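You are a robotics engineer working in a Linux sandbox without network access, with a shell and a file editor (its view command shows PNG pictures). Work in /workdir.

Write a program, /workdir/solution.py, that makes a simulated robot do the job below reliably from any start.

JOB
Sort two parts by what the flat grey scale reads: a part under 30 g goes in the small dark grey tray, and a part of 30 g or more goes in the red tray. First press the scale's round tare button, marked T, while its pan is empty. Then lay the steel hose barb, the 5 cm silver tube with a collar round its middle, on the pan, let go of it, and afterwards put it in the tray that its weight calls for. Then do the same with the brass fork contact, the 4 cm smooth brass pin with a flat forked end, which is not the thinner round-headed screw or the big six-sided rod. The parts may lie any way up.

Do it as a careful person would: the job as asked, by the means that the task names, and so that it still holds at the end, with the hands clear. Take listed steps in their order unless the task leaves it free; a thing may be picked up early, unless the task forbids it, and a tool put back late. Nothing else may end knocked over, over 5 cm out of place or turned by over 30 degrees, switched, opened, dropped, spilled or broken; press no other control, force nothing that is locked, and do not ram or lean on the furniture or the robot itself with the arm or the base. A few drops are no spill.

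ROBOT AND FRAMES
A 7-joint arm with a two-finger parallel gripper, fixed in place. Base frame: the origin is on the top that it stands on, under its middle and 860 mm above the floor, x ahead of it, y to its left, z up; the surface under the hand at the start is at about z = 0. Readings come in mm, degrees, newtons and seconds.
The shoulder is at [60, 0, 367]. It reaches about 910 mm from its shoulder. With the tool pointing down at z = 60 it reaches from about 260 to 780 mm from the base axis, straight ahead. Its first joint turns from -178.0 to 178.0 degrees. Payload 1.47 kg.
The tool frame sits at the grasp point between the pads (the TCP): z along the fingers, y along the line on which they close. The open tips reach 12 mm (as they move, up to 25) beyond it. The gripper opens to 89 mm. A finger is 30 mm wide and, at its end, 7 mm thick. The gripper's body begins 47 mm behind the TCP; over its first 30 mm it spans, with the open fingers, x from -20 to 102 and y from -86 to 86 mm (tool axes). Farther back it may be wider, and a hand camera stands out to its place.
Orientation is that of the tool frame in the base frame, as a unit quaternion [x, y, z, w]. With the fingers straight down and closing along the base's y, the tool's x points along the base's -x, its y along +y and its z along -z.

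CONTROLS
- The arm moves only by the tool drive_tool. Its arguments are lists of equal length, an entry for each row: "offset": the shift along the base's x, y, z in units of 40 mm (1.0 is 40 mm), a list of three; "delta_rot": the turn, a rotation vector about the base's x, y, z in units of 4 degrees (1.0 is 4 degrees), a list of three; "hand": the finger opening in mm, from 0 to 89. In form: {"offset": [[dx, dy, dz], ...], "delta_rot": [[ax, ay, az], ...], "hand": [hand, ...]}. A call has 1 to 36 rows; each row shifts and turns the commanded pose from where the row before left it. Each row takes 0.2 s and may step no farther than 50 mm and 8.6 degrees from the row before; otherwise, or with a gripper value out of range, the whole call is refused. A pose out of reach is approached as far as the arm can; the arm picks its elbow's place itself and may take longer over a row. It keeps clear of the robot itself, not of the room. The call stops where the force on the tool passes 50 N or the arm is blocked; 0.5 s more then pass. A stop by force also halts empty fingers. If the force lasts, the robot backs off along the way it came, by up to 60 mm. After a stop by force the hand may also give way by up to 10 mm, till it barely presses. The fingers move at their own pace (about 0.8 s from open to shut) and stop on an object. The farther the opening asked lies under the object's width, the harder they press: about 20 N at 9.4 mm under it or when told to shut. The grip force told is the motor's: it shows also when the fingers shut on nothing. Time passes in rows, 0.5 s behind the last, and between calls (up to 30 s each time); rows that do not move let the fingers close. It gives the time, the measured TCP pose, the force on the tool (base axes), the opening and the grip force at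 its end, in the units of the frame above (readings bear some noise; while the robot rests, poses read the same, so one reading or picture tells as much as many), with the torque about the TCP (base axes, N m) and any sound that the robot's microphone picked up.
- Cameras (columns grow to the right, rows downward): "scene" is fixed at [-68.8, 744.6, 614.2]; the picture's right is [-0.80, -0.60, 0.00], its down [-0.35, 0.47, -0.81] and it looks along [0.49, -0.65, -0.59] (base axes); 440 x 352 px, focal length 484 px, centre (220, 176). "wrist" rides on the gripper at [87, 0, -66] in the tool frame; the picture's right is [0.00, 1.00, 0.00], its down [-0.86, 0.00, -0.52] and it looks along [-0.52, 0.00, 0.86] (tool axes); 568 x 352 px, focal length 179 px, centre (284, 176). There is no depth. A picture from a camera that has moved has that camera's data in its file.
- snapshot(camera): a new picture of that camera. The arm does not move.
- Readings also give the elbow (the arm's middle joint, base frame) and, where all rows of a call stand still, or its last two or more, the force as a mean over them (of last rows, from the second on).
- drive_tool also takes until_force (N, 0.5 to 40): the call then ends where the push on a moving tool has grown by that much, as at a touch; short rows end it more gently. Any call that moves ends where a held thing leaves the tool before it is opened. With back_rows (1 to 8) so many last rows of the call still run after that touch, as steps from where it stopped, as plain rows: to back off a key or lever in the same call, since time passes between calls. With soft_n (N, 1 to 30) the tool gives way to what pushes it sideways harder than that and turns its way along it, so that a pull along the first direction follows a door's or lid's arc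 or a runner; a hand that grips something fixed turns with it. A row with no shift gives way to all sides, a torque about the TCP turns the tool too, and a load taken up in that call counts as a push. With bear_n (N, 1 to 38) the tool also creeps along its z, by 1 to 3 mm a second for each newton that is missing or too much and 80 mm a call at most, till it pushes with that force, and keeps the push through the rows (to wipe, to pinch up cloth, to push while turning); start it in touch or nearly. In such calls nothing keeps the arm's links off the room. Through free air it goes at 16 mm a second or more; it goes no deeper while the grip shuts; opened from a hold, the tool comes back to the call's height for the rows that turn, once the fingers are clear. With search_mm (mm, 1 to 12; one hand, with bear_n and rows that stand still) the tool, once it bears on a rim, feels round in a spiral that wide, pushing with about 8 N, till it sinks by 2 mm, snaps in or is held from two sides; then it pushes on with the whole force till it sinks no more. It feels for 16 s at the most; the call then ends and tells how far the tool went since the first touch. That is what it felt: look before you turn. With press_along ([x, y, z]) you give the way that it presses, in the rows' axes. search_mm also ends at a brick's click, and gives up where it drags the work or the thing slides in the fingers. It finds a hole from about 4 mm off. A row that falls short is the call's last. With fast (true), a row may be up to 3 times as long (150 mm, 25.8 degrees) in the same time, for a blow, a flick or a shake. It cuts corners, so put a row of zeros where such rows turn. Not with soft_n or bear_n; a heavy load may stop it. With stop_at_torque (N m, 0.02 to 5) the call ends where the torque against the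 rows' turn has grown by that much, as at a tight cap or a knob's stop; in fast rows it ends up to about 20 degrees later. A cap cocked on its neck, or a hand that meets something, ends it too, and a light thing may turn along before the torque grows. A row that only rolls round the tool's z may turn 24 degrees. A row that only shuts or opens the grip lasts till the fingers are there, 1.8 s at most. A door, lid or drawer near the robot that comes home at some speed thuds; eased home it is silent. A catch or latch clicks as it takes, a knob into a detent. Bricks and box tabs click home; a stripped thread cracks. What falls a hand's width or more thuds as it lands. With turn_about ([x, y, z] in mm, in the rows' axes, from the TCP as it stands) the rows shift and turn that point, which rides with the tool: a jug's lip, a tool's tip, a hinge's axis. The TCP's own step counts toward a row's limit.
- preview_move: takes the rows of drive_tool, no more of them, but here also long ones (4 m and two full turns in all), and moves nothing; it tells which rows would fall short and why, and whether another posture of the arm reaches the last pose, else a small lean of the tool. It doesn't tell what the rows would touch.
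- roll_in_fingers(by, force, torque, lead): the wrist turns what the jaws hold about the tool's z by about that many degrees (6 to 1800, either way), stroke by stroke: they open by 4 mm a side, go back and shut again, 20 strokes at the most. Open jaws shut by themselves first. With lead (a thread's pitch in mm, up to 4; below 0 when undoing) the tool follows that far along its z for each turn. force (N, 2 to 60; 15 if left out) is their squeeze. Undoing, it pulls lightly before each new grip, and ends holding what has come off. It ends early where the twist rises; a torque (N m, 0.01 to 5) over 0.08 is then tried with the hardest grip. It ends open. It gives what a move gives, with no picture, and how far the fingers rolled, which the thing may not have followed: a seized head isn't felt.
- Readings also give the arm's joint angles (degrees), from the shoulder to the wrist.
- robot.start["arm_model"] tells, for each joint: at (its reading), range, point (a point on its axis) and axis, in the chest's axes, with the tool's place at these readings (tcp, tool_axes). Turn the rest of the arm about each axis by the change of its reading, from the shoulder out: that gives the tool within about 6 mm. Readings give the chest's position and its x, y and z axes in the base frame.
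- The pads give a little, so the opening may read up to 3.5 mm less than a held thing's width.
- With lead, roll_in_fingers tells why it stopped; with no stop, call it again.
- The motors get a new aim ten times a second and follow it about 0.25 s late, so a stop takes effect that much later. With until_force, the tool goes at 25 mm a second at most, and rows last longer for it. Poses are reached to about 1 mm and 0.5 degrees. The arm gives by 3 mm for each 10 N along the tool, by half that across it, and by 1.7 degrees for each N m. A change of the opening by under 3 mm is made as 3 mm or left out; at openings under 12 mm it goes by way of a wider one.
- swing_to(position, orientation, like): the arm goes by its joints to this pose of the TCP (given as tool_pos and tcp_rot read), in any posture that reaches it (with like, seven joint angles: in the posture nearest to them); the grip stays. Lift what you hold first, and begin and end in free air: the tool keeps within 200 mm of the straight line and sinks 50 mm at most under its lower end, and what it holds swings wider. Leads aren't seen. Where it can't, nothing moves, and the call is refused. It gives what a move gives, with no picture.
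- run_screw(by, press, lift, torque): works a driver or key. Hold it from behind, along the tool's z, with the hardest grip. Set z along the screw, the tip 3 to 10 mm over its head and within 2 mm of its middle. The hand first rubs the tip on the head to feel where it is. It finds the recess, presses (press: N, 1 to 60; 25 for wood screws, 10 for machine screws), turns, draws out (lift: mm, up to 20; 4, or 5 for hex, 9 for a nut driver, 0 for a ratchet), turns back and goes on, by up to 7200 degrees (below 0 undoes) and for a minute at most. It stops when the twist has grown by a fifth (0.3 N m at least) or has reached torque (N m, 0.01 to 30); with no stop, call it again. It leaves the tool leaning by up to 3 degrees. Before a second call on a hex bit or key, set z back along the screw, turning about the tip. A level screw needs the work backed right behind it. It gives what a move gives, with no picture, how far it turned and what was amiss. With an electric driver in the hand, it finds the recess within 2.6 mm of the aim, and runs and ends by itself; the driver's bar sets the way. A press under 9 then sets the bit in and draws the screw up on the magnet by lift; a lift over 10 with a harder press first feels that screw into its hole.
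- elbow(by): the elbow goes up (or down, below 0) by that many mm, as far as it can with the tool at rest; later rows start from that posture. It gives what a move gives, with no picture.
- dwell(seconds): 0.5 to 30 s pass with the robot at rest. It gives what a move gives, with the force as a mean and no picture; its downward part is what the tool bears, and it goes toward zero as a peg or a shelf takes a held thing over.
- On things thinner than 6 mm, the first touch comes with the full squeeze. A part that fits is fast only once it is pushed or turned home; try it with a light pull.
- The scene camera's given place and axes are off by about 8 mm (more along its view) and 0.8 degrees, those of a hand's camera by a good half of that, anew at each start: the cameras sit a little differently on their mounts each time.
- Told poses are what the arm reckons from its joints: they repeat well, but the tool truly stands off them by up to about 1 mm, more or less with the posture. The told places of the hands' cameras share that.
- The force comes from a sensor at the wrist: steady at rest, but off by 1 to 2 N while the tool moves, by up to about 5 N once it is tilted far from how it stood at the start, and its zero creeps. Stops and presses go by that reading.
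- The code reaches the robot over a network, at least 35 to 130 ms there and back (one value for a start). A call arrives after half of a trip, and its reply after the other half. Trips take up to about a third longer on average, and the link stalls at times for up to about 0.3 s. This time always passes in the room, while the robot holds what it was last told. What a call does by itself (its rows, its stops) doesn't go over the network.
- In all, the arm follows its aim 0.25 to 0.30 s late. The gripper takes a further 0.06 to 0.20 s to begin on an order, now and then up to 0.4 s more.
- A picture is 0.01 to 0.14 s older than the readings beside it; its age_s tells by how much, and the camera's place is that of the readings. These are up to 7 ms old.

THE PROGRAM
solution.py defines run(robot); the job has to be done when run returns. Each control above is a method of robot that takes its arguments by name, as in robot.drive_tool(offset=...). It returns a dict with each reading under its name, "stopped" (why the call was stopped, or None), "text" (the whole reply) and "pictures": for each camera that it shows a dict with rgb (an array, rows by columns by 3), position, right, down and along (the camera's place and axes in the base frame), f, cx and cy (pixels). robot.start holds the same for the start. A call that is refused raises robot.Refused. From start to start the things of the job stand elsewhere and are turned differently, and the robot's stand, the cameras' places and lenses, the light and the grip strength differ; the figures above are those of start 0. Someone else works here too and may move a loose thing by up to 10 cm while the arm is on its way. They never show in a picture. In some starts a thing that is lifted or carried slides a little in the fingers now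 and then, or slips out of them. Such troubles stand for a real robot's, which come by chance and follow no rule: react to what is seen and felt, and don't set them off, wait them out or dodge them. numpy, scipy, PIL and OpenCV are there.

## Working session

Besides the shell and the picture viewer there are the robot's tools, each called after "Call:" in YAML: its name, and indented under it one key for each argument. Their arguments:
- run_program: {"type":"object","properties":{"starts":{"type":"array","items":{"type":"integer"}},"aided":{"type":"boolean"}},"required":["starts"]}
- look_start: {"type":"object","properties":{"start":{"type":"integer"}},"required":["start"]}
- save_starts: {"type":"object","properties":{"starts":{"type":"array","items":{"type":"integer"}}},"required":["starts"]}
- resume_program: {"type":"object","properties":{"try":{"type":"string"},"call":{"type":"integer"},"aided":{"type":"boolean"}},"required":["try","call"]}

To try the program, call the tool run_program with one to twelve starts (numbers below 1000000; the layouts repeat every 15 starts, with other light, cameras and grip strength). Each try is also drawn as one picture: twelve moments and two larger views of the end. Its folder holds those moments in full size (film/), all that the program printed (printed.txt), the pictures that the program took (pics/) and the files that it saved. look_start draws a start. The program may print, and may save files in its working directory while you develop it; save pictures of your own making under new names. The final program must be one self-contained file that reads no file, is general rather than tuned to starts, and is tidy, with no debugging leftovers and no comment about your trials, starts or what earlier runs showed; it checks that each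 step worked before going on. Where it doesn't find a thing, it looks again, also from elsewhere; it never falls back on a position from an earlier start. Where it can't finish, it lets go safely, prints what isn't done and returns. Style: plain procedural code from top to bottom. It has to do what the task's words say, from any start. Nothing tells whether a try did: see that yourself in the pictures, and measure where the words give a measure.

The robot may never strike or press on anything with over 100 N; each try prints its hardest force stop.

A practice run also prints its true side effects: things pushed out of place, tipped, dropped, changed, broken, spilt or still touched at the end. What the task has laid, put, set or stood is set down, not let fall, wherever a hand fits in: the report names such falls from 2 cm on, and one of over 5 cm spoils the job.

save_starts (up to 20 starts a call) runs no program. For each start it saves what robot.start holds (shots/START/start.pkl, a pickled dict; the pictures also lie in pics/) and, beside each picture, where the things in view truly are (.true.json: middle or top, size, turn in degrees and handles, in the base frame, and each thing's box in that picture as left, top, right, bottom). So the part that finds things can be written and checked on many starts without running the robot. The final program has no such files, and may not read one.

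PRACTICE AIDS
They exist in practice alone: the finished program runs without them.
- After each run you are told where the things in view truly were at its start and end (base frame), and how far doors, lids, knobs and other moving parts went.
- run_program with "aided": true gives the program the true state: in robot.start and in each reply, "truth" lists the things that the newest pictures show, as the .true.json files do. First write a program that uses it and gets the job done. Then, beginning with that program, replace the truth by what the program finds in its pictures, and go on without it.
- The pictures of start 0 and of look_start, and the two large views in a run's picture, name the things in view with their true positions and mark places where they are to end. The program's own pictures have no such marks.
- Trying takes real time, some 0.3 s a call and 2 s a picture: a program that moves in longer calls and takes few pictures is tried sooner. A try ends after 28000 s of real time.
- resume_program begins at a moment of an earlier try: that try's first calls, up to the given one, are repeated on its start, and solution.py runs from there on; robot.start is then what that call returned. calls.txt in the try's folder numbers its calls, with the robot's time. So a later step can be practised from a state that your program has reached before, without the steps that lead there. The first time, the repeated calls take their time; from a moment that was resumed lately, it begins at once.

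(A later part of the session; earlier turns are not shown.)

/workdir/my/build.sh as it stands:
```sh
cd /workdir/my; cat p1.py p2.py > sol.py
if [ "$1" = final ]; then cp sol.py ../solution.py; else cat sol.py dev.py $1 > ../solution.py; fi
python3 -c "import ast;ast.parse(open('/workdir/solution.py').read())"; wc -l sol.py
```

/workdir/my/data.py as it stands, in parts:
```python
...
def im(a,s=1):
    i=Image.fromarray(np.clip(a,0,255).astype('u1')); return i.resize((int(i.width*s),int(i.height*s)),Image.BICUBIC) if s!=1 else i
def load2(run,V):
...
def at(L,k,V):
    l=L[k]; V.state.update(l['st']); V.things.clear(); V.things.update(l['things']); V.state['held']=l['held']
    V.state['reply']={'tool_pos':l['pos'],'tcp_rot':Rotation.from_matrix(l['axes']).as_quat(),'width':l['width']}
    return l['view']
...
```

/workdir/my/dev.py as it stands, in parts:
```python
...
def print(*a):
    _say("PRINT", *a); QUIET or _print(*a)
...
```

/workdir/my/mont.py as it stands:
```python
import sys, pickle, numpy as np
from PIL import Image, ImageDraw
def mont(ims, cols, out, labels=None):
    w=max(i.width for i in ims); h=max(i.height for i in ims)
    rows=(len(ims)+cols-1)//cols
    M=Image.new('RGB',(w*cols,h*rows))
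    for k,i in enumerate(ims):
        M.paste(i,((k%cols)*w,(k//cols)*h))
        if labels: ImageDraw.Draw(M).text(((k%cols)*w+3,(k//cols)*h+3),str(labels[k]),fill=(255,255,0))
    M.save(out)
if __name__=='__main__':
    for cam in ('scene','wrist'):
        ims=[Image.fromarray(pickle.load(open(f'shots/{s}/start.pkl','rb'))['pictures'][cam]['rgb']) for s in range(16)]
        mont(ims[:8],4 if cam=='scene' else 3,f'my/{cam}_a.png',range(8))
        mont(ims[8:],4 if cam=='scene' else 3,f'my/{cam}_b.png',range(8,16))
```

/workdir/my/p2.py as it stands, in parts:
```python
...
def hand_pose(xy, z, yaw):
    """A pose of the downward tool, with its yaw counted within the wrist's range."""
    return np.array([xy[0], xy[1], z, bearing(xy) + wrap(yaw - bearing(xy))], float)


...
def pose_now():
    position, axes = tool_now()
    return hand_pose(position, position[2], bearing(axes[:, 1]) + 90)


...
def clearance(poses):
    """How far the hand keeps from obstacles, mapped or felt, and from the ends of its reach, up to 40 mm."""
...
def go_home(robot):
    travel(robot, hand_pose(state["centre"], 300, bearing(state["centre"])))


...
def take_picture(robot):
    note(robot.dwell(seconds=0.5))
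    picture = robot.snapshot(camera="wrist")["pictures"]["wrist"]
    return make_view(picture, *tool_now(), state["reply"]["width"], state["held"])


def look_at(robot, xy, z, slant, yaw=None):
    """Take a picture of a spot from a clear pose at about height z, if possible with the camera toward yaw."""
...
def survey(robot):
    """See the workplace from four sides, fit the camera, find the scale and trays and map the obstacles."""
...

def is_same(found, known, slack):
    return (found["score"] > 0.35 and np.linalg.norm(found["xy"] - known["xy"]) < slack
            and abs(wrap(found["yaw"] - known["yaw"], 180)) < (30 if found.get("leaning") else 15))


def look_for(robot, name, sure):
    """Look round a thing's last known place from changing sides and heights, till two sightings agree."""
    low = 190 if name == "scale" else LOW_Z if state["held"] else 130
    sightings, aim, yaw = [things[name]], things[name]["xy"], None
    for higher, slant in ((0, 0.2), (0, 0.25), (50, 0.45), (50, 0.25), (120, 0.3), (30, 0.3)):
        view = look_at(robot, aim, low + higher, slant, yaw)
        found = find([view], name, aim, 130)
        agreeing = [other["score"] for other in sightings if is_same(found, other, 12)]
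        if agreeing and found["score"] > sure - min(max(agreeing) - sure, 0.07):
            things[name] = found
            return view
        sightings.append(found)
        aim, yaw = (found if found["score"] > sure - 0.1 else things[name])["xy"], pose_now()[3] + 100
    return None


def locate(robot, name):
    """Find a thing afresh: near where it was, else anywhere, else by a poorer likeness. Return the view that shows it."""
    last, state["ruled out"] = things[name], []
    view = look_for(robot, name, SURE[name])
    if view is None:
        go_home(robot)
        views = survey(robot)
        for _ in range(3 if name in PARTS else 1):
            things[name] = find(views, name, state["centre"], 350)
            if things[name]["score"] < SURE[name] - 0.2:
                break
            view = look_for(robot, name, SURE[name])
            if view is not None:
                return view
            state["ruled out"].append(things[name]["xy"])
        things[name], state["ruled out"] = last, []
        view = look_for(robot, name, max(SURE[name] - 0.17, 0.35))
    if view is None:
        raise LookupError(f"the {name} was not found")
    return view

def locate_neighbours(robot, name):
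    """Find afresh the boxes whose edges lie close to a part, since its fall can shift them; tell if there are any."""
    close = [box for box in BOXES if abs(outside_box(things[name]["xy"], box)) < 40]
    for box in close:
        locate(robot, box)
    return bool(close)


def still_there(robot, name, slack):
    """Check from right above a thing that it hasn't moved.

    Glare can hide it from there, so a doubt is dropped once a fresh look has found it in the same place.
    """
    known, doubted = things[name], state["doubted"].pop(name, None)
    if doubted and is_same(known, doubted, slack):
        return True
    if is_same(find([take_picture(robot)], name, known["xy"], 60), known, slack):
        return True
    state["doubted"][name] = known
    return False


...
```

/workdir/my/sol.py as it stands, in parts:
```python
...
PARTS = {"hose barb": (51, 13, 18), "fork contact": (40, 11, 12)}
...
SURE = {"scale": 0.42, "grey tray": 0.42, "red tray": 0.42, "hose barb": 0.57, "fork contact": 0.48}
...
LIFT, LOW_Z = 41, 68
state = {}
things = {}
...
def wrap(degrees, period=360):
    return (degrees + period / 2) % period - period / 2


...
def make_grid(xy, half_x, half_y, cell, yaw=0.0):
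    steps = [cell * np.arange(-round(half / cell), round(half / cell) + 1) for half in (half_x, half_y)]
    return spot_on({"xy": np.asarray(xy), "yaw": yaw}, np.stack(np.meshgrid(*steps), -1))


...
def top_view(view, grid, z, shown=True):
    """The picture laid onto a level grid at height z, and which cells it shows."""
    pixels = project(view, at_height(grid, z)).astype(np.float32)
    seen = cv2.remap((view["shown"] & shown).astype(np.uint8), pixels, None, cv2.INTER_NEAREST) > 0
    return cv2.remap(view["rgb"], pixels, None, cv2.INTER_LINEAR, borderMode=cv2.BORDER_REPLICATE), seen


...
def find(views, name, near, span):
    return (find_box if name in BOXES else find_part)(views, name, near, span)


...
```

View /workdir/my/v.png

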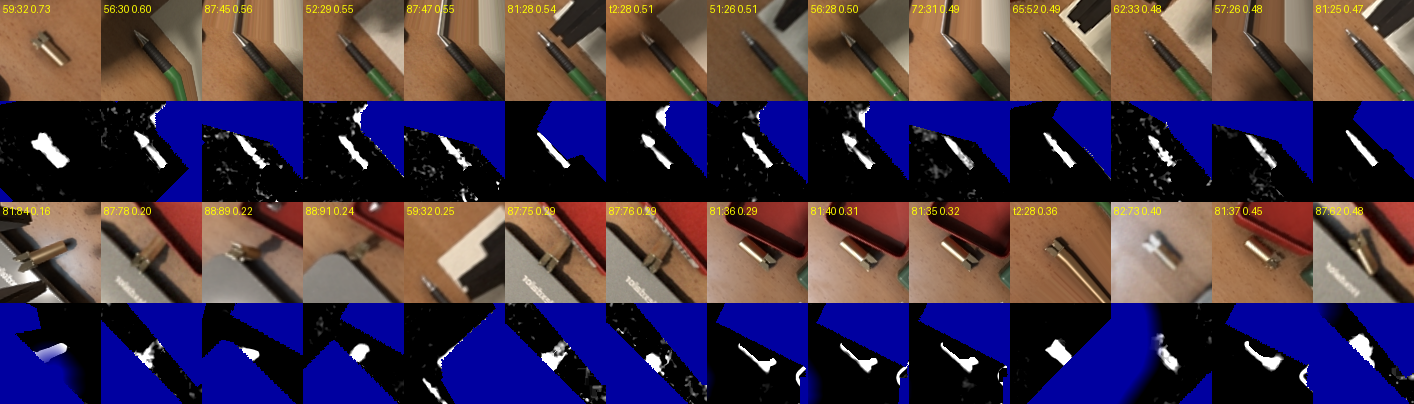

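```bash
cd /workdir/my; python3 - <<'E'
s=open('p2.py').read()
old=s[s.index("def is_same("):s.index("def locate_neighbours")]
new='''def is_same(found, known, slack):
    """Whether two sightings agree. A part that doesn't lie flat seems to point another way from each side."""
    aligned = found.get("leaning") or found.get("vague") or abs(wrap(found["yaw"] - known["yaw"], 180)) < 15
    return aligned and np.linalg.norm(found["xy"] - known["xy"]) < slack


def look_for(robot, name, guess, vague=False):
    """Look round a guessed place from changing sides and heights, till two sightings agree."""
    low = 190 if name == "scale" else LOW_Z if state["held"] else 130
    sure, span = (0.28, 70) if vague else (SURE[name], 130)
    sightings, aim, yaw = [guess], guess["xy"], None
    for higher, slant in ((0, 0.2), (0, 0.25), (50, 0.45), (50, 0.25), (120, 0.3), (30, 0.3)):
        if clearance([hand_pose(aim, LOW_Z, turn) for turn in range(0, 360, 15)]).max() < -10:
            break
        view = look_at(robot, aim, low + higher, slant, yaw)
        found = dict(find([view], name, aim, span), vague=vague)
        agreeing = [other["score"] for other in sightings if is_same(found, other, 12)]
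        if agreeing and found["score"] > sure - min(max(agreeing) - sure, 0.07):
            things[name] = found
            return view
        sightings.append(found)
        aim, yaw = (found if found["score"] > sure - 0.1 else guess)["xy"], pose_now()[3] + 100
    return None


def locate(robot, name):
    """Find a thing afresh: near where it was, else anywhere, else by a poorer likeness. Return the view that shows it."""
    state["ruled out"] = []
    view = look_for(robot, name, things[name])
    if view is not None:
        return view
    go_home(robot)
    views = survey(robot)
    for _ in range(3 if name in PARTS else 1):
        guess = find(views, name, state["centre"], 350)
        view = look_for(robot, name, guess) if guess["score"] > SURE[name] - 0.15 else None
        if view is not None:
            return view
        state["ruled out"].append(guess["xy"])
    state["ruled out"] = []
    view = look_for(robot, name, things[name], vague=True) if name in PARTS else None
    if view is None:
        raise LookupError(f"the {name} was not found")
    return view


'''
s=s.replace(old,new)
s=s.replace('''    if is_same(find([take_picture(robot)], name, known["xy"], 60), known, slack):
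        return True
''','''    found = find([take_picture(robot)], name, known["xy"], 60)
    if found["score"] > 0.35 and is_same(found, known, slack):
        return True
''')
open('p2.py','w').write(s)
E
sh build.sh drops.py; python3 - <<'E'
from data import *
import sol as V
for r,ps in (('021_start82',[(690,142)]),('021_start87',[(691,159)]),('021_start88',[(727,176)]),('021_start81',[(673,65),(590,59),(642,128)]),('019_start66',[(673,65)]),('013_start51',[(673,65)]),('018_start61',[(638,141),(293,297)]),('017_start62',[(272,272)])):
    L=load2(r,V); at(L,13,V)
    print(r,[(p,round(V.clearance([V.hand_pose(p,V.LOW_Z,t) for t in range(0,360,15)]).max())) for p in ps])
E
grep -n "call" ../runs/021_start88/calls.txt | tail -2; tail -3 ../runs/021_start88/calls.txt | cut -c1-200;  grep DROP ../runs/021_start8[278]/trace.txt | grep -E "red|scale" | cut -c1-90 | tail -12
```

```text
917 sol.py
021_start82 [((690, 142), -37)]
021_start87 [((691, 159), -50)]
021_start88 [((727, 176), -42)]
021_start81 [((673, 65), -3), ((590, 59), -13), ((642, 128), 3)]
019_start66 [((673, 65), 1)]
013_start51 [((673, 65), 23)]
018_start61 [((638, 141), 15), ((293, 297), 19)]
017_start62 [((272, 272), 3)]
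473 653.4 s swing_to
474 661.4 s drive_tool
475 662.2 s drive_tool
../runs/021_start82/trace.txt: 187.2 DROP scale 8 -8 [338. 296.]
../runs/021_start82/trace.txt: 367.2 DROP red tray 6 23 [476. 238.]
../runs/021_start82/trace.txt: 410.2 DROP red tray 6 9 [469. 237.]
../runs/021_start82/trace.txt: 458.5 DROP scale 3 -45 [371. 266.]
../runs/021_start87/trace.txt: 183.1 DROP scale 9 -29 [342. 292.]
../runs/021_start87/trace.txt: 403.6 DROP red tray 2 -25 [488. 307.]
../runs/021_start87/trace.txt: 502.7 DROP red tray 8 -32 [462. 280.]
../runs/021_start88/trace.txt: 198.2 DROP scale 12 50 [442. 287.]
../runs/021_start88/trace.txt: 436.6 DROP red tray 11 50 [491. 298.]
../runs/021_start88/trace.txt: 568.1 DROP red tray 5 31 [466. 277.]
```

```bash
cd /workdir/my; sed -i 's/for turn in range(0, 360, 15)\]).max() < -10:/for turn in range(0, 360, 15)]).max() < -20:/' p2.py; sh build.sh drops.py; python3 tr.py 019_start66 | tail -9 | cut -c1-420; python3 - <<'E'
from data import *
import sol as V, cv2, warnings; warnings.simplefilter('ignore')
ims=[]
for r in ('019_start66','021_start81','013_start51'):
    L=load2(r,V); at(L,13,V); c=np.array([660,80.])
    g=V.make_grid(c,170,170,0.75); sh=[V.top_view(L[j]['view'],g,0) for j in (1,4,7,10)]
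    base=np.nan_to_num(np.nanmedian(np.array([np.where(s[...,None],r,np.nan) for r,s in sh]),0)); I=np.ascontiguousarray(base.astype('u1'))
    top={}
    for x,y,z in V.state['obstacles'].data.tolist(): top[x,y]=max(z,top.get((x,y),0))
    for (x,y),z in top.items():
        p=((np.array([x,y])-g[0,0])/0.75).astype(int); col=cv2.applyColorMap(np.uint8([[min(255,z*0.57)]]),cv2.COLORMAP_JET)[0,0][::-1].tolist(); cv2.circle(I,(int(p[0]),int(p[1])),3,col,-1)
    ims.append(im(I))
mont(ims,3,'v.png',['']*3)
E
```

```text
917 sol.py
 >389,378,44,48 g4 =z44.3 F-0.3; (z44.4 w13.3 F-0.1) >389,378,67,48; >556,186,68,-30; >624,94,68,-30 c7 g8; #33 FIND_BOX red tray 0.76 672.7 63.9 117 
 PLAN_PLACE red tray 671.0 49.6 30.4 -48. 
 >671,50,68,-48 c4 g8; #34 FIND_BOX red tray 0.31 674.4 63.9 116 
 PRINT Trying again: the red tray doesnt show where it was.
 >651,78,69,-45 c4 g8; >630,106,69,-45 c9 g8; #35 FIND_BOX red tray 0.80 672.7 63.9 117 
 PLAN_PLACE red tray 670.9 67.4 30.4 -48. 
 >650,87,68,-48 c7 g8; >671,68,68,-48 c-0 g8; >671,68,38,-48 c-0 g4 =z38.7 F0.0; >671,68,27,-48 c-0 g2 =z33.2 F-0.3 STOP; >671,68,27,-48 c-0 g3 =z30.8 F1.2 STOP; (z30.7 w25.7 F0.0) >671,68,87,-48 c-0; >671,68,130,-48 c-1 g8; >637,101,130,-45 c4 g8; #36 FIND_PART fork contact 0.68 668.7 68.9 134 red tray 
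 PRINT The fork contact lies in the red tray.
 >638,101,300,-45 c6 g8; >632,81,300,-45 c6 g8; >428,259,300,31 c24;
```

View /workdir/my/v.png

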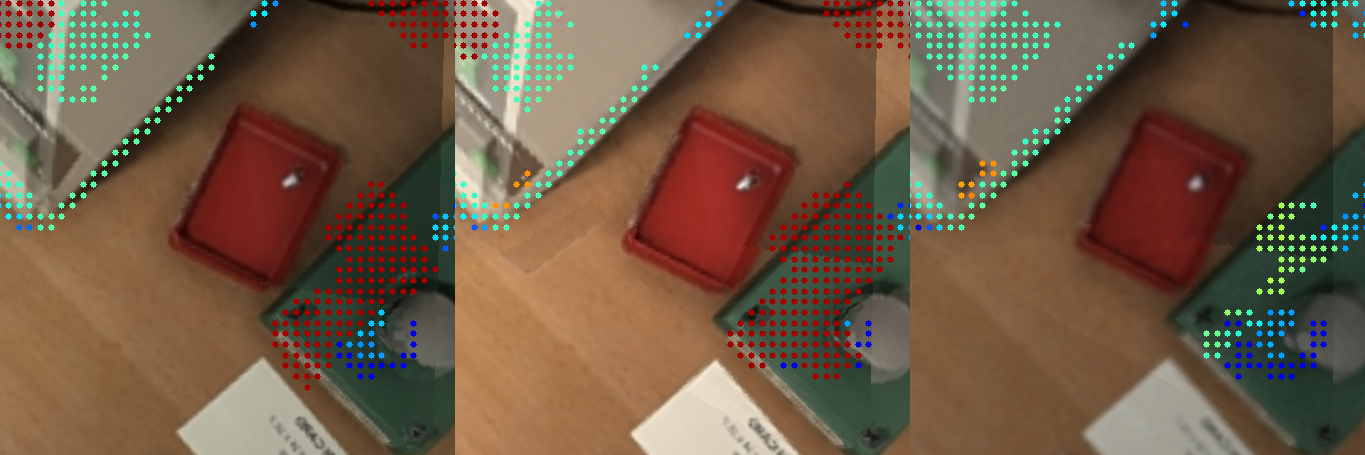

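```bash
cd /workdir; cat my/build.sh; wc -l my/p1.py my/p2.py; cat my/p1.py
```

```text
cd /workdir/my; cat p1.py p2.py > sol.py
if [ "$1" = final ]; then cp sol.py ../solution.py; else cat sol.py dev.py $1 > ../solution.py; fi
python3 -c "import ast;ast.parse(open('/workdir/solution.py').read())"; wc -l sol.py
  451 my/p1.py
  466 my/p2.py
  917 total
"""Tare the scale, weigh two small parts on it and lay each in the tray that its weight calls for."""
import cv2
import numpy as np
from scipy import ndimage, optimize
from scipy.spatial import cKDTree
from scipy.spatial.transform import Rotation

# Lengths are in mm, angles in degrees. A thing's yaw is the heading of its length.
LIMIT_GRAMS = 30
BOXES = {"scale": (220, 170, 18), "grey tray": (90, 70, 18), "red tray": (110, 85, 22)}
PARTS = {"hose barb": (51, 13, 18), "fork contact": (40, 11, 12)}
FLOORS = {"bench": 0, "scale": 18, "grey tray": 4, "red tray": 4}
# Places on the scale, whose yaw points away from its display.
PAN, DISPLAY, BUTTON = (18, 0), (-86, 0), (-86, -55)
# How the metals' colours differ from the grey of the scale.
TINTS = {"hose barb": (-0.05, -0.28), "fork contact": (0.45, 0.36)}
# The display's type: the digits and the unit, drawn in cells of 1.22 mm.
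GLYPHS = """
...++++... ....++.... ...++++... ...+++.... ......++.. ..+++++++. ....+++... .++++++++. ...++++... ...++++... ..........
..#####+.. ..+###+... ..######.. .+#####+.. .....###+. .+######+. ..+#####.. +########. .+######.. .+#####+.. ..........
.+##++##+. .+####+... .###++##+. .###++##+. ....+###.. .+#++++++. .+##++##+. .++++++##. .##+++##+. .###++##+. ..........
.##+..+#+. .#+.##+... .##+..+##. +##...+##. ...+#+##+. .+#+...... .+#+...+.. ......##+. .##+..+##. +##...+##. ..++++.+++
.##...+##. ....##+... ......+##. ......+#+. ...##.##+. .##+.++... .##+...... .....+#+.. .##+..+##. +##...+##. .+#######+
+##...+##. ....##+... ......##+. ....++##.. ..+#+.##+. .#######+. .##++##+.. .....##... .+##++##+. +##+..+##. .##+..+##+
+##...+##. ....##+... ....+###.. ...+###... .+#+..##+. .###++###. .#######+. ....+#+... ..+####+.. .###++###. .##+...##+
+##...+##. ....##+... ...+###... ...+++##+. .##...##+. .++...+##+ .##+..+##. ...+##.... .+#+.+##+. .+####+##. +##....##+
.##...+##. ....##+... ..+##+.... ......+##. +#++++##++ .......##+ .##+...##+ ...+#+.... +##...+##. ...++.+##. +##....##+
.##+..+##. ....##+... .+##+..... +++...+##. +######### .++....##+ .##+...##+ ...##+.... +##...+##. ..+...+#+. .##+...##+
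.+##..##+. ....##+... .###+++++. +##+..+##. .+++++##++ .##+..+##. .+##..+##. ..+##..... +##+..+##. .##+.+##+. .##+..+##+
..#####+.. .########+ +########. .+######+. ......##+. .+######+. ..######+. ..+##..... .+######+. .+#####+.. .+####+##+
...++++... .+++++++++ .++++++++. ..+###++.. ......++.. ..++##++.. ...+###+.. ..+++..... ..+###++.. ..++#++... ..++++.##+
"""
# The score that two sightings of a thing have to reach on average.
SURE = {"scale": 0.42, "grey tray": 0.42, "red tray": 0.42, "hose barb": 0.57, "fork contact": 0.48}
CAMERA = np.array([87, 0, -66])
# The hand and wrist as balls: the middle in the tool's axes, and the radius.
HAND = np.array([(x, side * y, z, radius) for side in (-1, 1) for x, y, z, radius in (
    (0, 13, 8, 18), (0, 24, -20, 22), (0, 38, -48, 22), (0, 44, -74, 28), (0, 14, -76, 30), (40, 16, -76, 28),
    (76, 18, -75, 28), (0, 26, -115, 42), (0, 8, -165, 48), (0, 8, -220, 50), (0, 8, -275, 55), (0, 8, -330, 60))])
# This far above the bench a held part passes over the trays and hasn't far to fall; the tool is then at about LOW_Z.
LIFT, LOW_Z = 41, 68

state = {}
things = {}


# Geometry

def heading(degrees):
    return np.stack([np.cos(np.radians(degrees)), np.sin(np.radians(degrees))], -1)


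def bearing(xy):
    return np.degrees(np.arctan2(xy[1], xy[0]))


def wrap(degrees, period=360):
    return (degrees + period / 2) % period - period / 2


def ramp(value, zero, one):
    return np.clip((value - zero) / (one - zero), 0, 1)


def spot_on(thing, offset):
    return thing["xy"] + np.asarray(offset) @ heading(thing["yaw"] + np.array([0, 90]))


def outside(points, xy, yaw, size):
    """How far points lie outside a rectangle; below zero inside it."""
    return (np.abs((points - xy) @ heading(yaw + np.array([0, 90])).T) - np.array(size[:2]) / 2).max(-1)


def outside_box(points, name):
    return outside(points, things[name]["xy"], things[name]["yaw"], BOXES[name])


def make_grid(xy, half_x, half_y, cell, yaw=0.0):
    steps = [cell * np.arange(-round(half / cell), round(half / cell) + 1) for half in (half_x, half_y)]
    return spot_on({"xy": np.asarray(xy), "yaw": yaw}, np.stack(np.meshgrid(*steps), -1))


def at_height(xy, z):
    return np.concatenate([xy, np.full(np.shape(xy)[:-1] + (1,), float(z))], -1)


def tip_reach(opening):
    return 24.9 - 0.0027 * (opening - 20.0) ** 2


# Pictures

def camera_pose(view, mount=None):
    mount = state["mount"] if mount is None else mount
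    turn = Rotation.from_rotvec(mount[3:], degrees=True).as_matrix()
    return view["place"] + view["axes"] @ mount[:3], view["axes"] @ turn


def project(view, points):
    place, axes = camera_pose(view)
    local = (points - place) @ axes
    return np.clip(view["f"] * local[..., :2] / np.maximum(local[..., 2:], 1e-3) + view["centre"], -9999, 9999)


def on_plane(view, pixels, z, mount=None):
    place, axes = camera_pose(view, mount)
    flat = (pixels - view["centre"]) / view["f"]
    rays = np.concatenate([flat, np.ones_like(flat[..., :1])], -1) @ axes.T
    return place[:2] + rays[..., :2] * (z - place[2]) / rays[..., 2:]


def covered(view, corners):
    """The pixels that a convex body with these corners covers."""
    mask = np.zeros(view["rgb"].shape[:2], np.uint8)
    return cv2.fillConvexPoly(mask, cv2.convexHull(np.round(project(view, corners)).astype(np.int32)), 1) > 0


def make_view(picture, position, axes, opening, holding):
    """A wrist picture with its camera's data and the mask of what the hand leaves in sight."""
    view = {"rgb": np.asarray(picture["rgb"], np.float32), "place": np.asarray(picture["position"], float),
            "axes": np.column_stack([picture["right"], picture["down"], picture["along"]]),
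            "f": picture["f"], "centre": np.array([picture["cx"], picture["cy"]]) - 0.5}
    half, tip = opening / 2, tip_reach(opening)
    slabs = [(38, [(-70, -46), (70, -46), (-70, -60), (70, -60)])]
    if holding:
        slabs.append((32, [(-half, tip), (half, tip), (-half, tip - 18), (half, tip - 18)]))
    for side in (-1, 1):
        slabs.append((16, np.array([(half - 1, tip + 1), (half + 8, tip + 1), (half + 14, -12), (half - 1, -40)]) * (side, 1)))
        slabs.append((19, np.array([(half, tip - 34), (half + 18, tip - 34), (half * 0.6 + 62, -46), (5, -46)]) * (side, 1)))
    hand = [covered(view, np.array([(x, y, z) for y, z in outline for x in (-deep, deep)]) @ axes.T + position)
            for deep, outline in slabs]
    view["shown"] = ~ndimage.maximum_filter(np.any(hand, 0), 7)
    return view


def top_view(view, grid, z, shown=True):
    """The picture laid onto a level grid at height z, and which cells it shows."""
    pixels = project(view, at_height(grid, z)).astype(np.float32)
    seen = cv2.remap((view["shown"] & shown).astype(np.uint8), pixels, None, cv2.INTER_NEAREST) > 0
    return cv2.remap(view["rgb"], pixels, None, cv2.INTER_LINEAR, borderMode=cv2.BORDER_REPLICATE), seen


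def lightness(rgb):
    return np.log(rgb + 6).mean(-1)


def tint(rgb):
    """Warmth (red over blue) and greenness (green over both), which shadows hardly change."""
    r, g, b = np.moveaxis(np.log(rgb + 6), -1, 0)
    return np.stack([r - b, 4 * (2 * g - r - b)], -1)


def is_wood(rgb):
    colour = tint(rgb)
    return (colour[..., 0] > 0.35) & (np.abs(colour[..., 1] + 0.1) < 0.8)


def calibrate(views, centre):
    """Find how the camera sits on its mount, so that the bench's grain agrees between views."""
    grid = make_grid(centre, 420, 420, 2)
    maps = []
    for view in views:
        rgb, seen = top_view(view, grid, 0)
        light = lightness(rgb)
        grain = np.clip(cv2.GaussianBlur(light, (0, 0), 0.8) - cv2.GaussianBlur(light, (0, 0), 4), -0.04, 0.04)
        good = seen & is_wood(cv2.blur(rgb, (3, 3)))
        maps.append((grain * good, cv2.blur(good.astype(np.float32), (33, 33)) > 0.97))
    pairs = []
    for i, j in zip(*np.triu_indices(len(views), 1)):
        first, second = [], []
        for row, col in np.argwhere((maps[i][1] & maps[j][1])[32:-32:12, 32:-32:12]) * 12 + 32:
            match = cv2.matchTemplate(maps[j][0][row - 28:row + 29, col - 28:col + 29],
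                                      maps[i][0][row - 16:row + 17, col - 16:col + 17], cv2.TM_CCOEFF_NORMED)
            r, c = np.unravel_index(match.argmax(), match.shape)
            if match[r, c] > 0.45 and 0 < r < 24 and 0 < c < 24:
                shift = [k - 12 + (a - b) / (2 * (a + b - 2 * m) - 1e-9)
                         for k, (a, m, b) in ((c, match[r, c - 1:c + 2]), (r, match[r - 1:r + 2, c]))]
                first.append([*grid[row, col], 0])
                second.append([*(grid[row, col] + 2 * np.array(shift)), 0])
        if first:
            pairs.append((views[i], project(views[i], np.array(first)), views[j], project(views[j], np.array(second))))

    def gaps(mount):
        apart = [(on_plane(a, p, 0, mount) - on_plane(b, q, 0, mount)).ravel() for a, p, b, q in pairs]
        return np.concatenate(apart + [mount / (5, 5, 5, 0.5, 0.5, 0.5)])

    for soft in (4, 1):
        state["mount"] = optimize.least_squares(gaps, state["mount"], loss="cauchy", f_scale=soft).x


def edge_points(view, neighbours):
    """The edges that a view shows, placed in space by their shift in views taken beside it."""
    def mean(image):
        return cv2.blur(image, (7, 7))

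    own, *others = [cv2.GaussianBlur(lightness(v["rgb"]), (0, 0), 0.8) - 4.5 for v in [view] + neighbours]
    size, shown = own.shape[::-1], view["shown"].astype(np.float32)
    own_mean = mean(own)
    own_spread = mean(own * own) - own_mean ** 2
    corners = np.array([[100, 50], [400, 50], [400, 200], [100, 200]], np.float32)
    top = view["place"][2]
    levels = top - 1 / np.linspace(1 / (top + 150), 1 / 130, 80)
    scores = np.zeros((len(levels),) + own.shape, np.float32)
    for score, z in zip(scores, levels):
        spots = at_height(on_plane(view, corners, z), z)
        for neighbour, other in zip(neighbours, others):
            warp = cv2.getPerspectiveTransform(project(neighbour, spots).astype(np.float32), corners)
            moved = cv2.warpPerspective(other, warp, size)
            moved_mean = mean(moved)
            spread = np.abs(own_spread * (mean(moved * moved) - moved_mean ** 2))
            both = mean(shown * cv2.warpPerspective(shown, warp, size)) > 0.99
            score += both * (mean(own * moved) - own_mean * moved_mean) / (np.sqrt(spread) + 1e-4) / len(neighbours)
    best = scores.argmax(0)
    rival = np.where(np.abs(np.arange(len(levels))[:, None, None] - best) > 4, scores, 0).max(0)
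    slope = np.hypot(*np.gradient(own))
    good = (scores.max(0) > np.maximum(0.88, rival + 0.06)) & (slope > 0.6 * ndimage.maximum_filter(slope, 7))
    rows, cols = np.nonzero(good & (best < len(levels) - 1))
    z = levels[best[rows, cols]]
    return np.column_stack([on_plane(view, np.column_stack([cols, rows]), z[:, None]), z])


def map_obstacles(points, views):
    """Map columns under all raised points, less those through which other views see the bench.

    Where no view shows the air above a point, the thing may be taller and wider than it seems.
    """
    def count(masks, points):
        return sum(ndimage.map_coordinates(mask.astype(float), project(view, points).T[::-1], order=0)
                   for view, mask in zip(views, masks))

    points = points[(points[:, 2] > 40) & (np.hypot(points[:, 0], points[:, 1]) < 1000)]
    points = points[outside_box(points[:, :2], "scale") > 10]
    points = points[count([ndimage.minimum_filter(is_wood(view["rgb"]) & view["shown"], 5) for view in views], points) < 2]
    points = points[cKDTree(points).query(points, 30)[0][:, -1] < 25]
    cells = np.round(points[:, :2] / 8).astype(int) + 128
    heights, topless = np.zeros((2, 256, 256))
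    np.maximum.at(heights, tuple(cells.T), points[:, 2])
    topless[tuple(cells[count([view["shown"] for view in views], points + (0, 0, 50)) == 0].T)] = 1
    heights[ndimage.binary_dilation(topless, iterations=2)] = 440
    columns = np.argwhere(heights[..., None] > np.arange(0, 440, 8)) - (128, 128, 0)
    state.update(heights=ndimage.maximum_filter(heights, 3), obstacles=cKDTree(8.0 * np.vstack([columns, (0, 0, 0)])))


def is_hidden(camera, spots):
    """Whether a mapped obstacle stands between the camera and spots on the bench."""
    hidden = False
    for share in np.linspace(0.06, 0.9, 28):
        cells = np.clip(np.round((spots + share * (camera[..., :2] - spots)) / 8).astype(int) + 128, 0, 255)
        hidden = hidden | (state["heights"][cells[..., 0], cells[..., 1]] > share * camera[..., 2])
    return hidden


def map_clutter(views):
    """Map the broad patches, other than the scale and trays, where no survey has shown bare bench."""
    grid = make_grid((0, 0), 1000, 1000, 2)
    bare = [is_wood(cv2.blur(rgb, (2, 2))) & seen for rgb, seen in (top_view(view, grid, 0) for view in views)]
    bare = np.any(bare + [outside_box(grid, name) < 10 for name in BOXES], 0) & (np.linalg.norm(grid, axis=-1) > 235)
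    broad = ndimage.distance_transform_edt(~ndimage.binary_opening(bare, iterations=3)) > 8
    state["clutter"] &= ndimage.distance_transform_edt(~broad) < 9


def is_cluttered(spots):
    return ndimage.map_coordinates(state["clutter"], np.moveaxis(spots / 2 + 500, -1, 0)[::-1], order=0, mode="nearest")


# Finding things

def best_rectangle(signs, seen, grid, size, rim, yaws):
    """The rectangle with the most signs all along its inside and the fewest in a rim round it."""
    cell = np.linalg.norm(grid[0, 1] - grid[0, 0])
    reach = round((np.hypot(*size[:2]) / 2 + rim) / cell)
    local, centres = make_grid((0, 0), reach * cell, reach * cell, cell), grid[reach:-reach, reach:-reach]
    layers = [(signs * seen).astype(np.float32), seen.astype(np.float32)]
    best = {"score": -9}
    for yaw in yaws:
        out = outside(local, 0, yaw, size)
        inner = ramp(out, cell / 2, -cell / 2) * ramp(out, -3 * rim, -2 * rim)
        outer = ramp(out, -cell / 2, cell / 2) * ramp(out, rim + cell / 2, rim - cell / 2)
        ends = [inner * ramp(side * local @ heading(yaw), 0.1 * size[0], 0.3 * size[0]) for side in (-1, 1)]
        (around, around_seen), *insides = [
            [cv2.matchTemplate(layer, (mask / mask.sum()).astype(np.float32), cv2.TM_CCORR) for layer in layers]
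            for mask in [outer, inner] + ends * (size[0] < 60)]
        insides = [total / np.maximum(share, 0.75) for total, share in insides]
        score = (insides[0] + np.min(insides, 0)) / 2 - (around + 0.02) / (around_seen + 0.02)
        row, col = np.unravel_index(score.argmax(), score.shape)
        if score[row, col] > best["score"]:
            best = {"score": score[row, col], "xy": centres[row, col], "yaw": yaw}
    return best


def search(views, signs_of, size, rim, near, span):
    """Fit a rectangle within span of a place, first roughly and then finely."""
    found, yaws = {"xy": near}, np.arange(0, 180, 10)
    for cell, span in ((rim / 3, span), (rim / 6, 0.7 * rim)):
        half = span + np.hypot(*size[:2]) / 2 + rim
        grid = make_grid(found["xy"], half, half, cell)
        signs, seen = np.array([signs_of(view, grid) for view in views]).swapaxes(0, 1)
        mean = (signs * seen).sum(0) / np.maximum(seen.sum(0), min(len(views), 2))
        found = best_rectangle(mean, seen.max(0), grid, size, rim, yaws)
        yaws = found["yaw"] + np.arange(-8, 9)
    return found


def box_signs(view, grid, name):
    """Cells that have the box's colour both at its foot and at its top, and the cells in sight."""
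    layers = []
    for z in (0, BOXES[name][2]):
        rgb, seen = top_view(view, grid, z)
        warmth, green = np.moveaxis(tint(rgb) - state["grey"], -1, 0)
        if name == "red tray":
            signs = ramp(green, -0.8, -2.2) * ramp(warmth, 0.1, 0.4)
        else:
            signs = ramp(warmth, 0.35, 0.1) * ramp(np.abs(green), 1.3, 0.9) * ramp(warmth, -0.5, -0.3)
        if name == "grey tray":
            signs *= ramp(lightness(rgb) - state["light"], 0.55, 0.25) * (outside_box(grid, "scale") > 0)
        layers.append((signs, seen))
    return np.min(layers, 0)


def find_box(views, name, near, span):
    found = search(views, lambda view, grid: box_signs(view, grid, name), BOXES[name], 10, near, span)
    if name == "scale":
        # Glare can bleach the green display, so the known direction stands unless the other end is clearly greener.
        known, green = things.get(name, found)["yaw"], []
        found["yaw"] = known + wrap(found["yaw"] - known, 180)
        for turn in (0, 180):
            patch = make_grid(spot_on(dict(found, yaw=found["yaw"] + turn), DISPLAY), 9, 26, 2, found["yaw"])
            shots = [top_view(view, patch, FLOORS[name]) for view in views]
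            green.append(max(np.median((tint(rgb) - state["grey"])[..., 1] * seen) for rgb, seen in shots))
        found["yaw"] += 180 * (green[1] > green[0] + 0.25)
    return found


def box_corners(name, grow, heights):
    flat = spot_on(things[name], np.array([(1, 1), (1, -1), (-1, -1), (-1, 1)]) * (np.array(BOXES[name][:2]) / 2 + grow))
    return np.concatenate([at_height(flat, z) for z in heights])


def floor_pixels(view, floor):
    """The pixels that show the bare bench, the scale's top or the inside of a tray."""
    if floor == "bench":
        pixels = np.moveaxis(np.indices(view["shown"].shape)[::-1], 0, -1)
        boxes = [covered(view, box_corners(name, 3, (0, size[2]))) for name, size in BOXES.items()]
        return ~np.any(boxes + [is_cluttered(on_plane(view, pixels, z)) for z in (-3, 14)], 0)
    return np.all([covered(view, box_corners(floor, -8 if floor == "scale" else -4, [z])) for z in (FLOORS[floor] + 4, BOXES[floor][2])], 0)


def part_signs(view, grid, name, floor, z):
    """Cells at height z whose colour lies toward the part's metal from that of the floor round them.

    Steel is only a little pinker than the grey tray, so there its streaks of light count as well.
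    """
    def around(values):
        return cv2.blur(values.astype(np.float32), (round(70 / cell),) * 2) + 1e-4

    cell = np.linalg.norm(grid[0, 1] - grid[0, 0])
    rgb, seen = top_view(view, grid, z, floor_pixels(view, floor))
    if floor == "bench":
        seen &= ~is_hidden(view["place"], grid)
    if not seen.any():
        return np.zeros((2,) + seen.shape)
    rgb = cv2.GaussianBlur(rgb, (0, 0), 1.0 / cell)
    colour, light = tint(rgb) - state["grey"], lightness(rgb) - state["light"]
    if floor == "bench":
        plain = seen & (colour[..., 0] > 0.22) & (np.abs(colour[..., 1] + 0.2) < 0.7)
    else:
        plain = seen & (np.linalg.norm(colour - np.median(colour[seen], 0), axis=-1) < 0.8)
    ground = around(colour * plain[..., None]) / around(plain)[..., None]
    toward = TINTS[name] - ground
    signs = ramp(((colour - ground) * toward).sum(-1) / np.maximum((toward ** 2).sum(-1), 0.05), 0.15, 0.65)
    foreign = np.linalg.norm(colour - TINTS[name], axis=-1)
    signs *= ramp(foreign, 1.3, 0.9)
    streak = round(7 / cell)
    signs = np.where(light > around(light * plain) / around(plain) + 0.25, ndimage.grey_closing(signs, streak), signs)
    if floor == "bench":
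        signs *= ~ndimage.maximum_filter(seen & ~plain & (foreign > 1.5), round(10 / cell)) * ramp(light, -1.5, -1.1)
    if (name, floor) == ("hose barb", "grey tray"):
        streaks = (ndimage.grey_closing(light, streak) - ndimage.grey_opening(light, streak)) * ndimage.minimum_filter(seen, streak)
        pinker = cv2.blur((ground - colour)[..., 1], (streak // 2 + 1,) * 2)
        signs = ramp(pinker + 0.07 * ramp(ndimage.grey_closing(streaks, streak), 0.1, 0.3), 0.05, 0.13)
    for spot in state["ruled out"]:
        signs *= np.linalg.norm(grid - spot, axis=-1) > 30
    return signs, seen * ramp(around(plain) / around(seen), 0.35, 0.6)


def leaning_signs(view, grid, name):
    """The signs of a part over all floors together, at the height of the boxes' edges."""
    signs, seen = np.array([part_signs(view, grid, name, floor, 19) for floor in FLOORS]).swapaxes(0, 1)
    return (signs * (seen > 0)).max(0), seen.max(0)


def find_part(views, name, near, span):
    """The best fit of a part that lies flat on one of the floors or leans on the edge of a box.

    A leaning part looks shorter and shows nothing where it crosses the edge, which its score allows for.
    """
    size, finds = PARTS[name], []
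    for floor, height in FLOORS.items():
        centre, reach = near, span
        if floor != "bench":
            if outside_box(near, floor) > span:
                continue
            if span > BOXES[floor][0] / 2:
                centre, reach = things[floor]["xy"], BOXES[floor][0] / 2
        z = height + size[2] / 2 - 1
        found = search(views, lambda view, grid: part_signs(view, grid, name, floor, z), size, 6, centre, reach)
        finds.append(dict(found, floor=floor, leaning=False))
    found = search(views, lambda view, grid: leaning_signs(view, grid, name), size, 6, near, span)
    ends = spot_on(found, [(-0.4 * size[0], 0), (0.4 * size[0], 0)])
    if any(outside_box(ends, box).min() < -3 < 3 < outside_box(ends, box).max() for box in BOXES):
        finds.append(dict(found, floor="bench", leaning=True, score=found["score"] + 0.1))
    return max(finds, key=lambda found: found["score"])


def read_display(view):
    """The whole grams that the display shows, or None where it can't be made out."""
    scale = things["scale"]
    rgb, seen = top_view(view, make_grid(spot_on(scale, DISPLAY), 36, 17, 0.61, scale["yaw"] - 90), FLOORS["scale"])
    light = lightness(rgb[::-1])
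    ink = cv2.morphologyEx(light, cv2.MORPH_BLACKHAT, np.ones((13, 13)))
    *digits, unit = np.array([[[".+#".index(mark) for mark in word] for word in line.split()]
                              for line in GLYPHS.strip().splitlines()], np.float32).swapaxes(0, 1)
    scores = []
    for grams in range(100):
        text = np.hstack([digits[grams // 10] * (grams >= 10), digits[grams % 10], np.zeros_like(unit)[:, :5], unit])
        text = cv2.GaussianBlur(cv2.resize(text, None, fx=2, fy=2), (0, 0), 0.8)
        scores.append(cv2.matchTemplate(ink, text, cv2.TM_CCOEFF_NORMED).max())
    return int(np.argmax(scores)) if seen[10:-10, 10:-10].all() and max(scores) > 0.78 else None


def find(views, name, near, span):
    return (find_box if name in BOXES else find_part)(views, name, near, span)


def free_room(view, name, floor, centre):
    """A function that tells how far points on a floor lie from walls and from other things."""
    grid = make_grid(centre, 90, 90, 1)
    rgb, seen = top_view(view, grid, FLOORS[floor] + 5)
    free = np.ones_like(seen)
    for other, thing in things.items():
        out = outside(grid, thing["xy"], thing["yaw"], {**BOXES, **PARTS}[other])
        if other == name:
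            seen &= (out > 4) | (state["held"] == name)
        else:
            free &= out < -3 if other == floor else out > 0
    colour = tint(cv2.blur(rgb, (3, 3)))
    if (free & seen).any():
        odd = seen & (np.linalg.norm(colour - np.median(colour[free & seen], 0), axis=-1) > 1.1)
        free &= ~ndimage.binary_opening(odd, iterations=2)
    room = ndimage.distance_transform_edt(free) - ndimage.distance_transform_edt(~free)
    return lambda points: ndimage.map_coordinates(room, (points - grid[0, 0]).T[::-1], order=1, mode="nearest")
```

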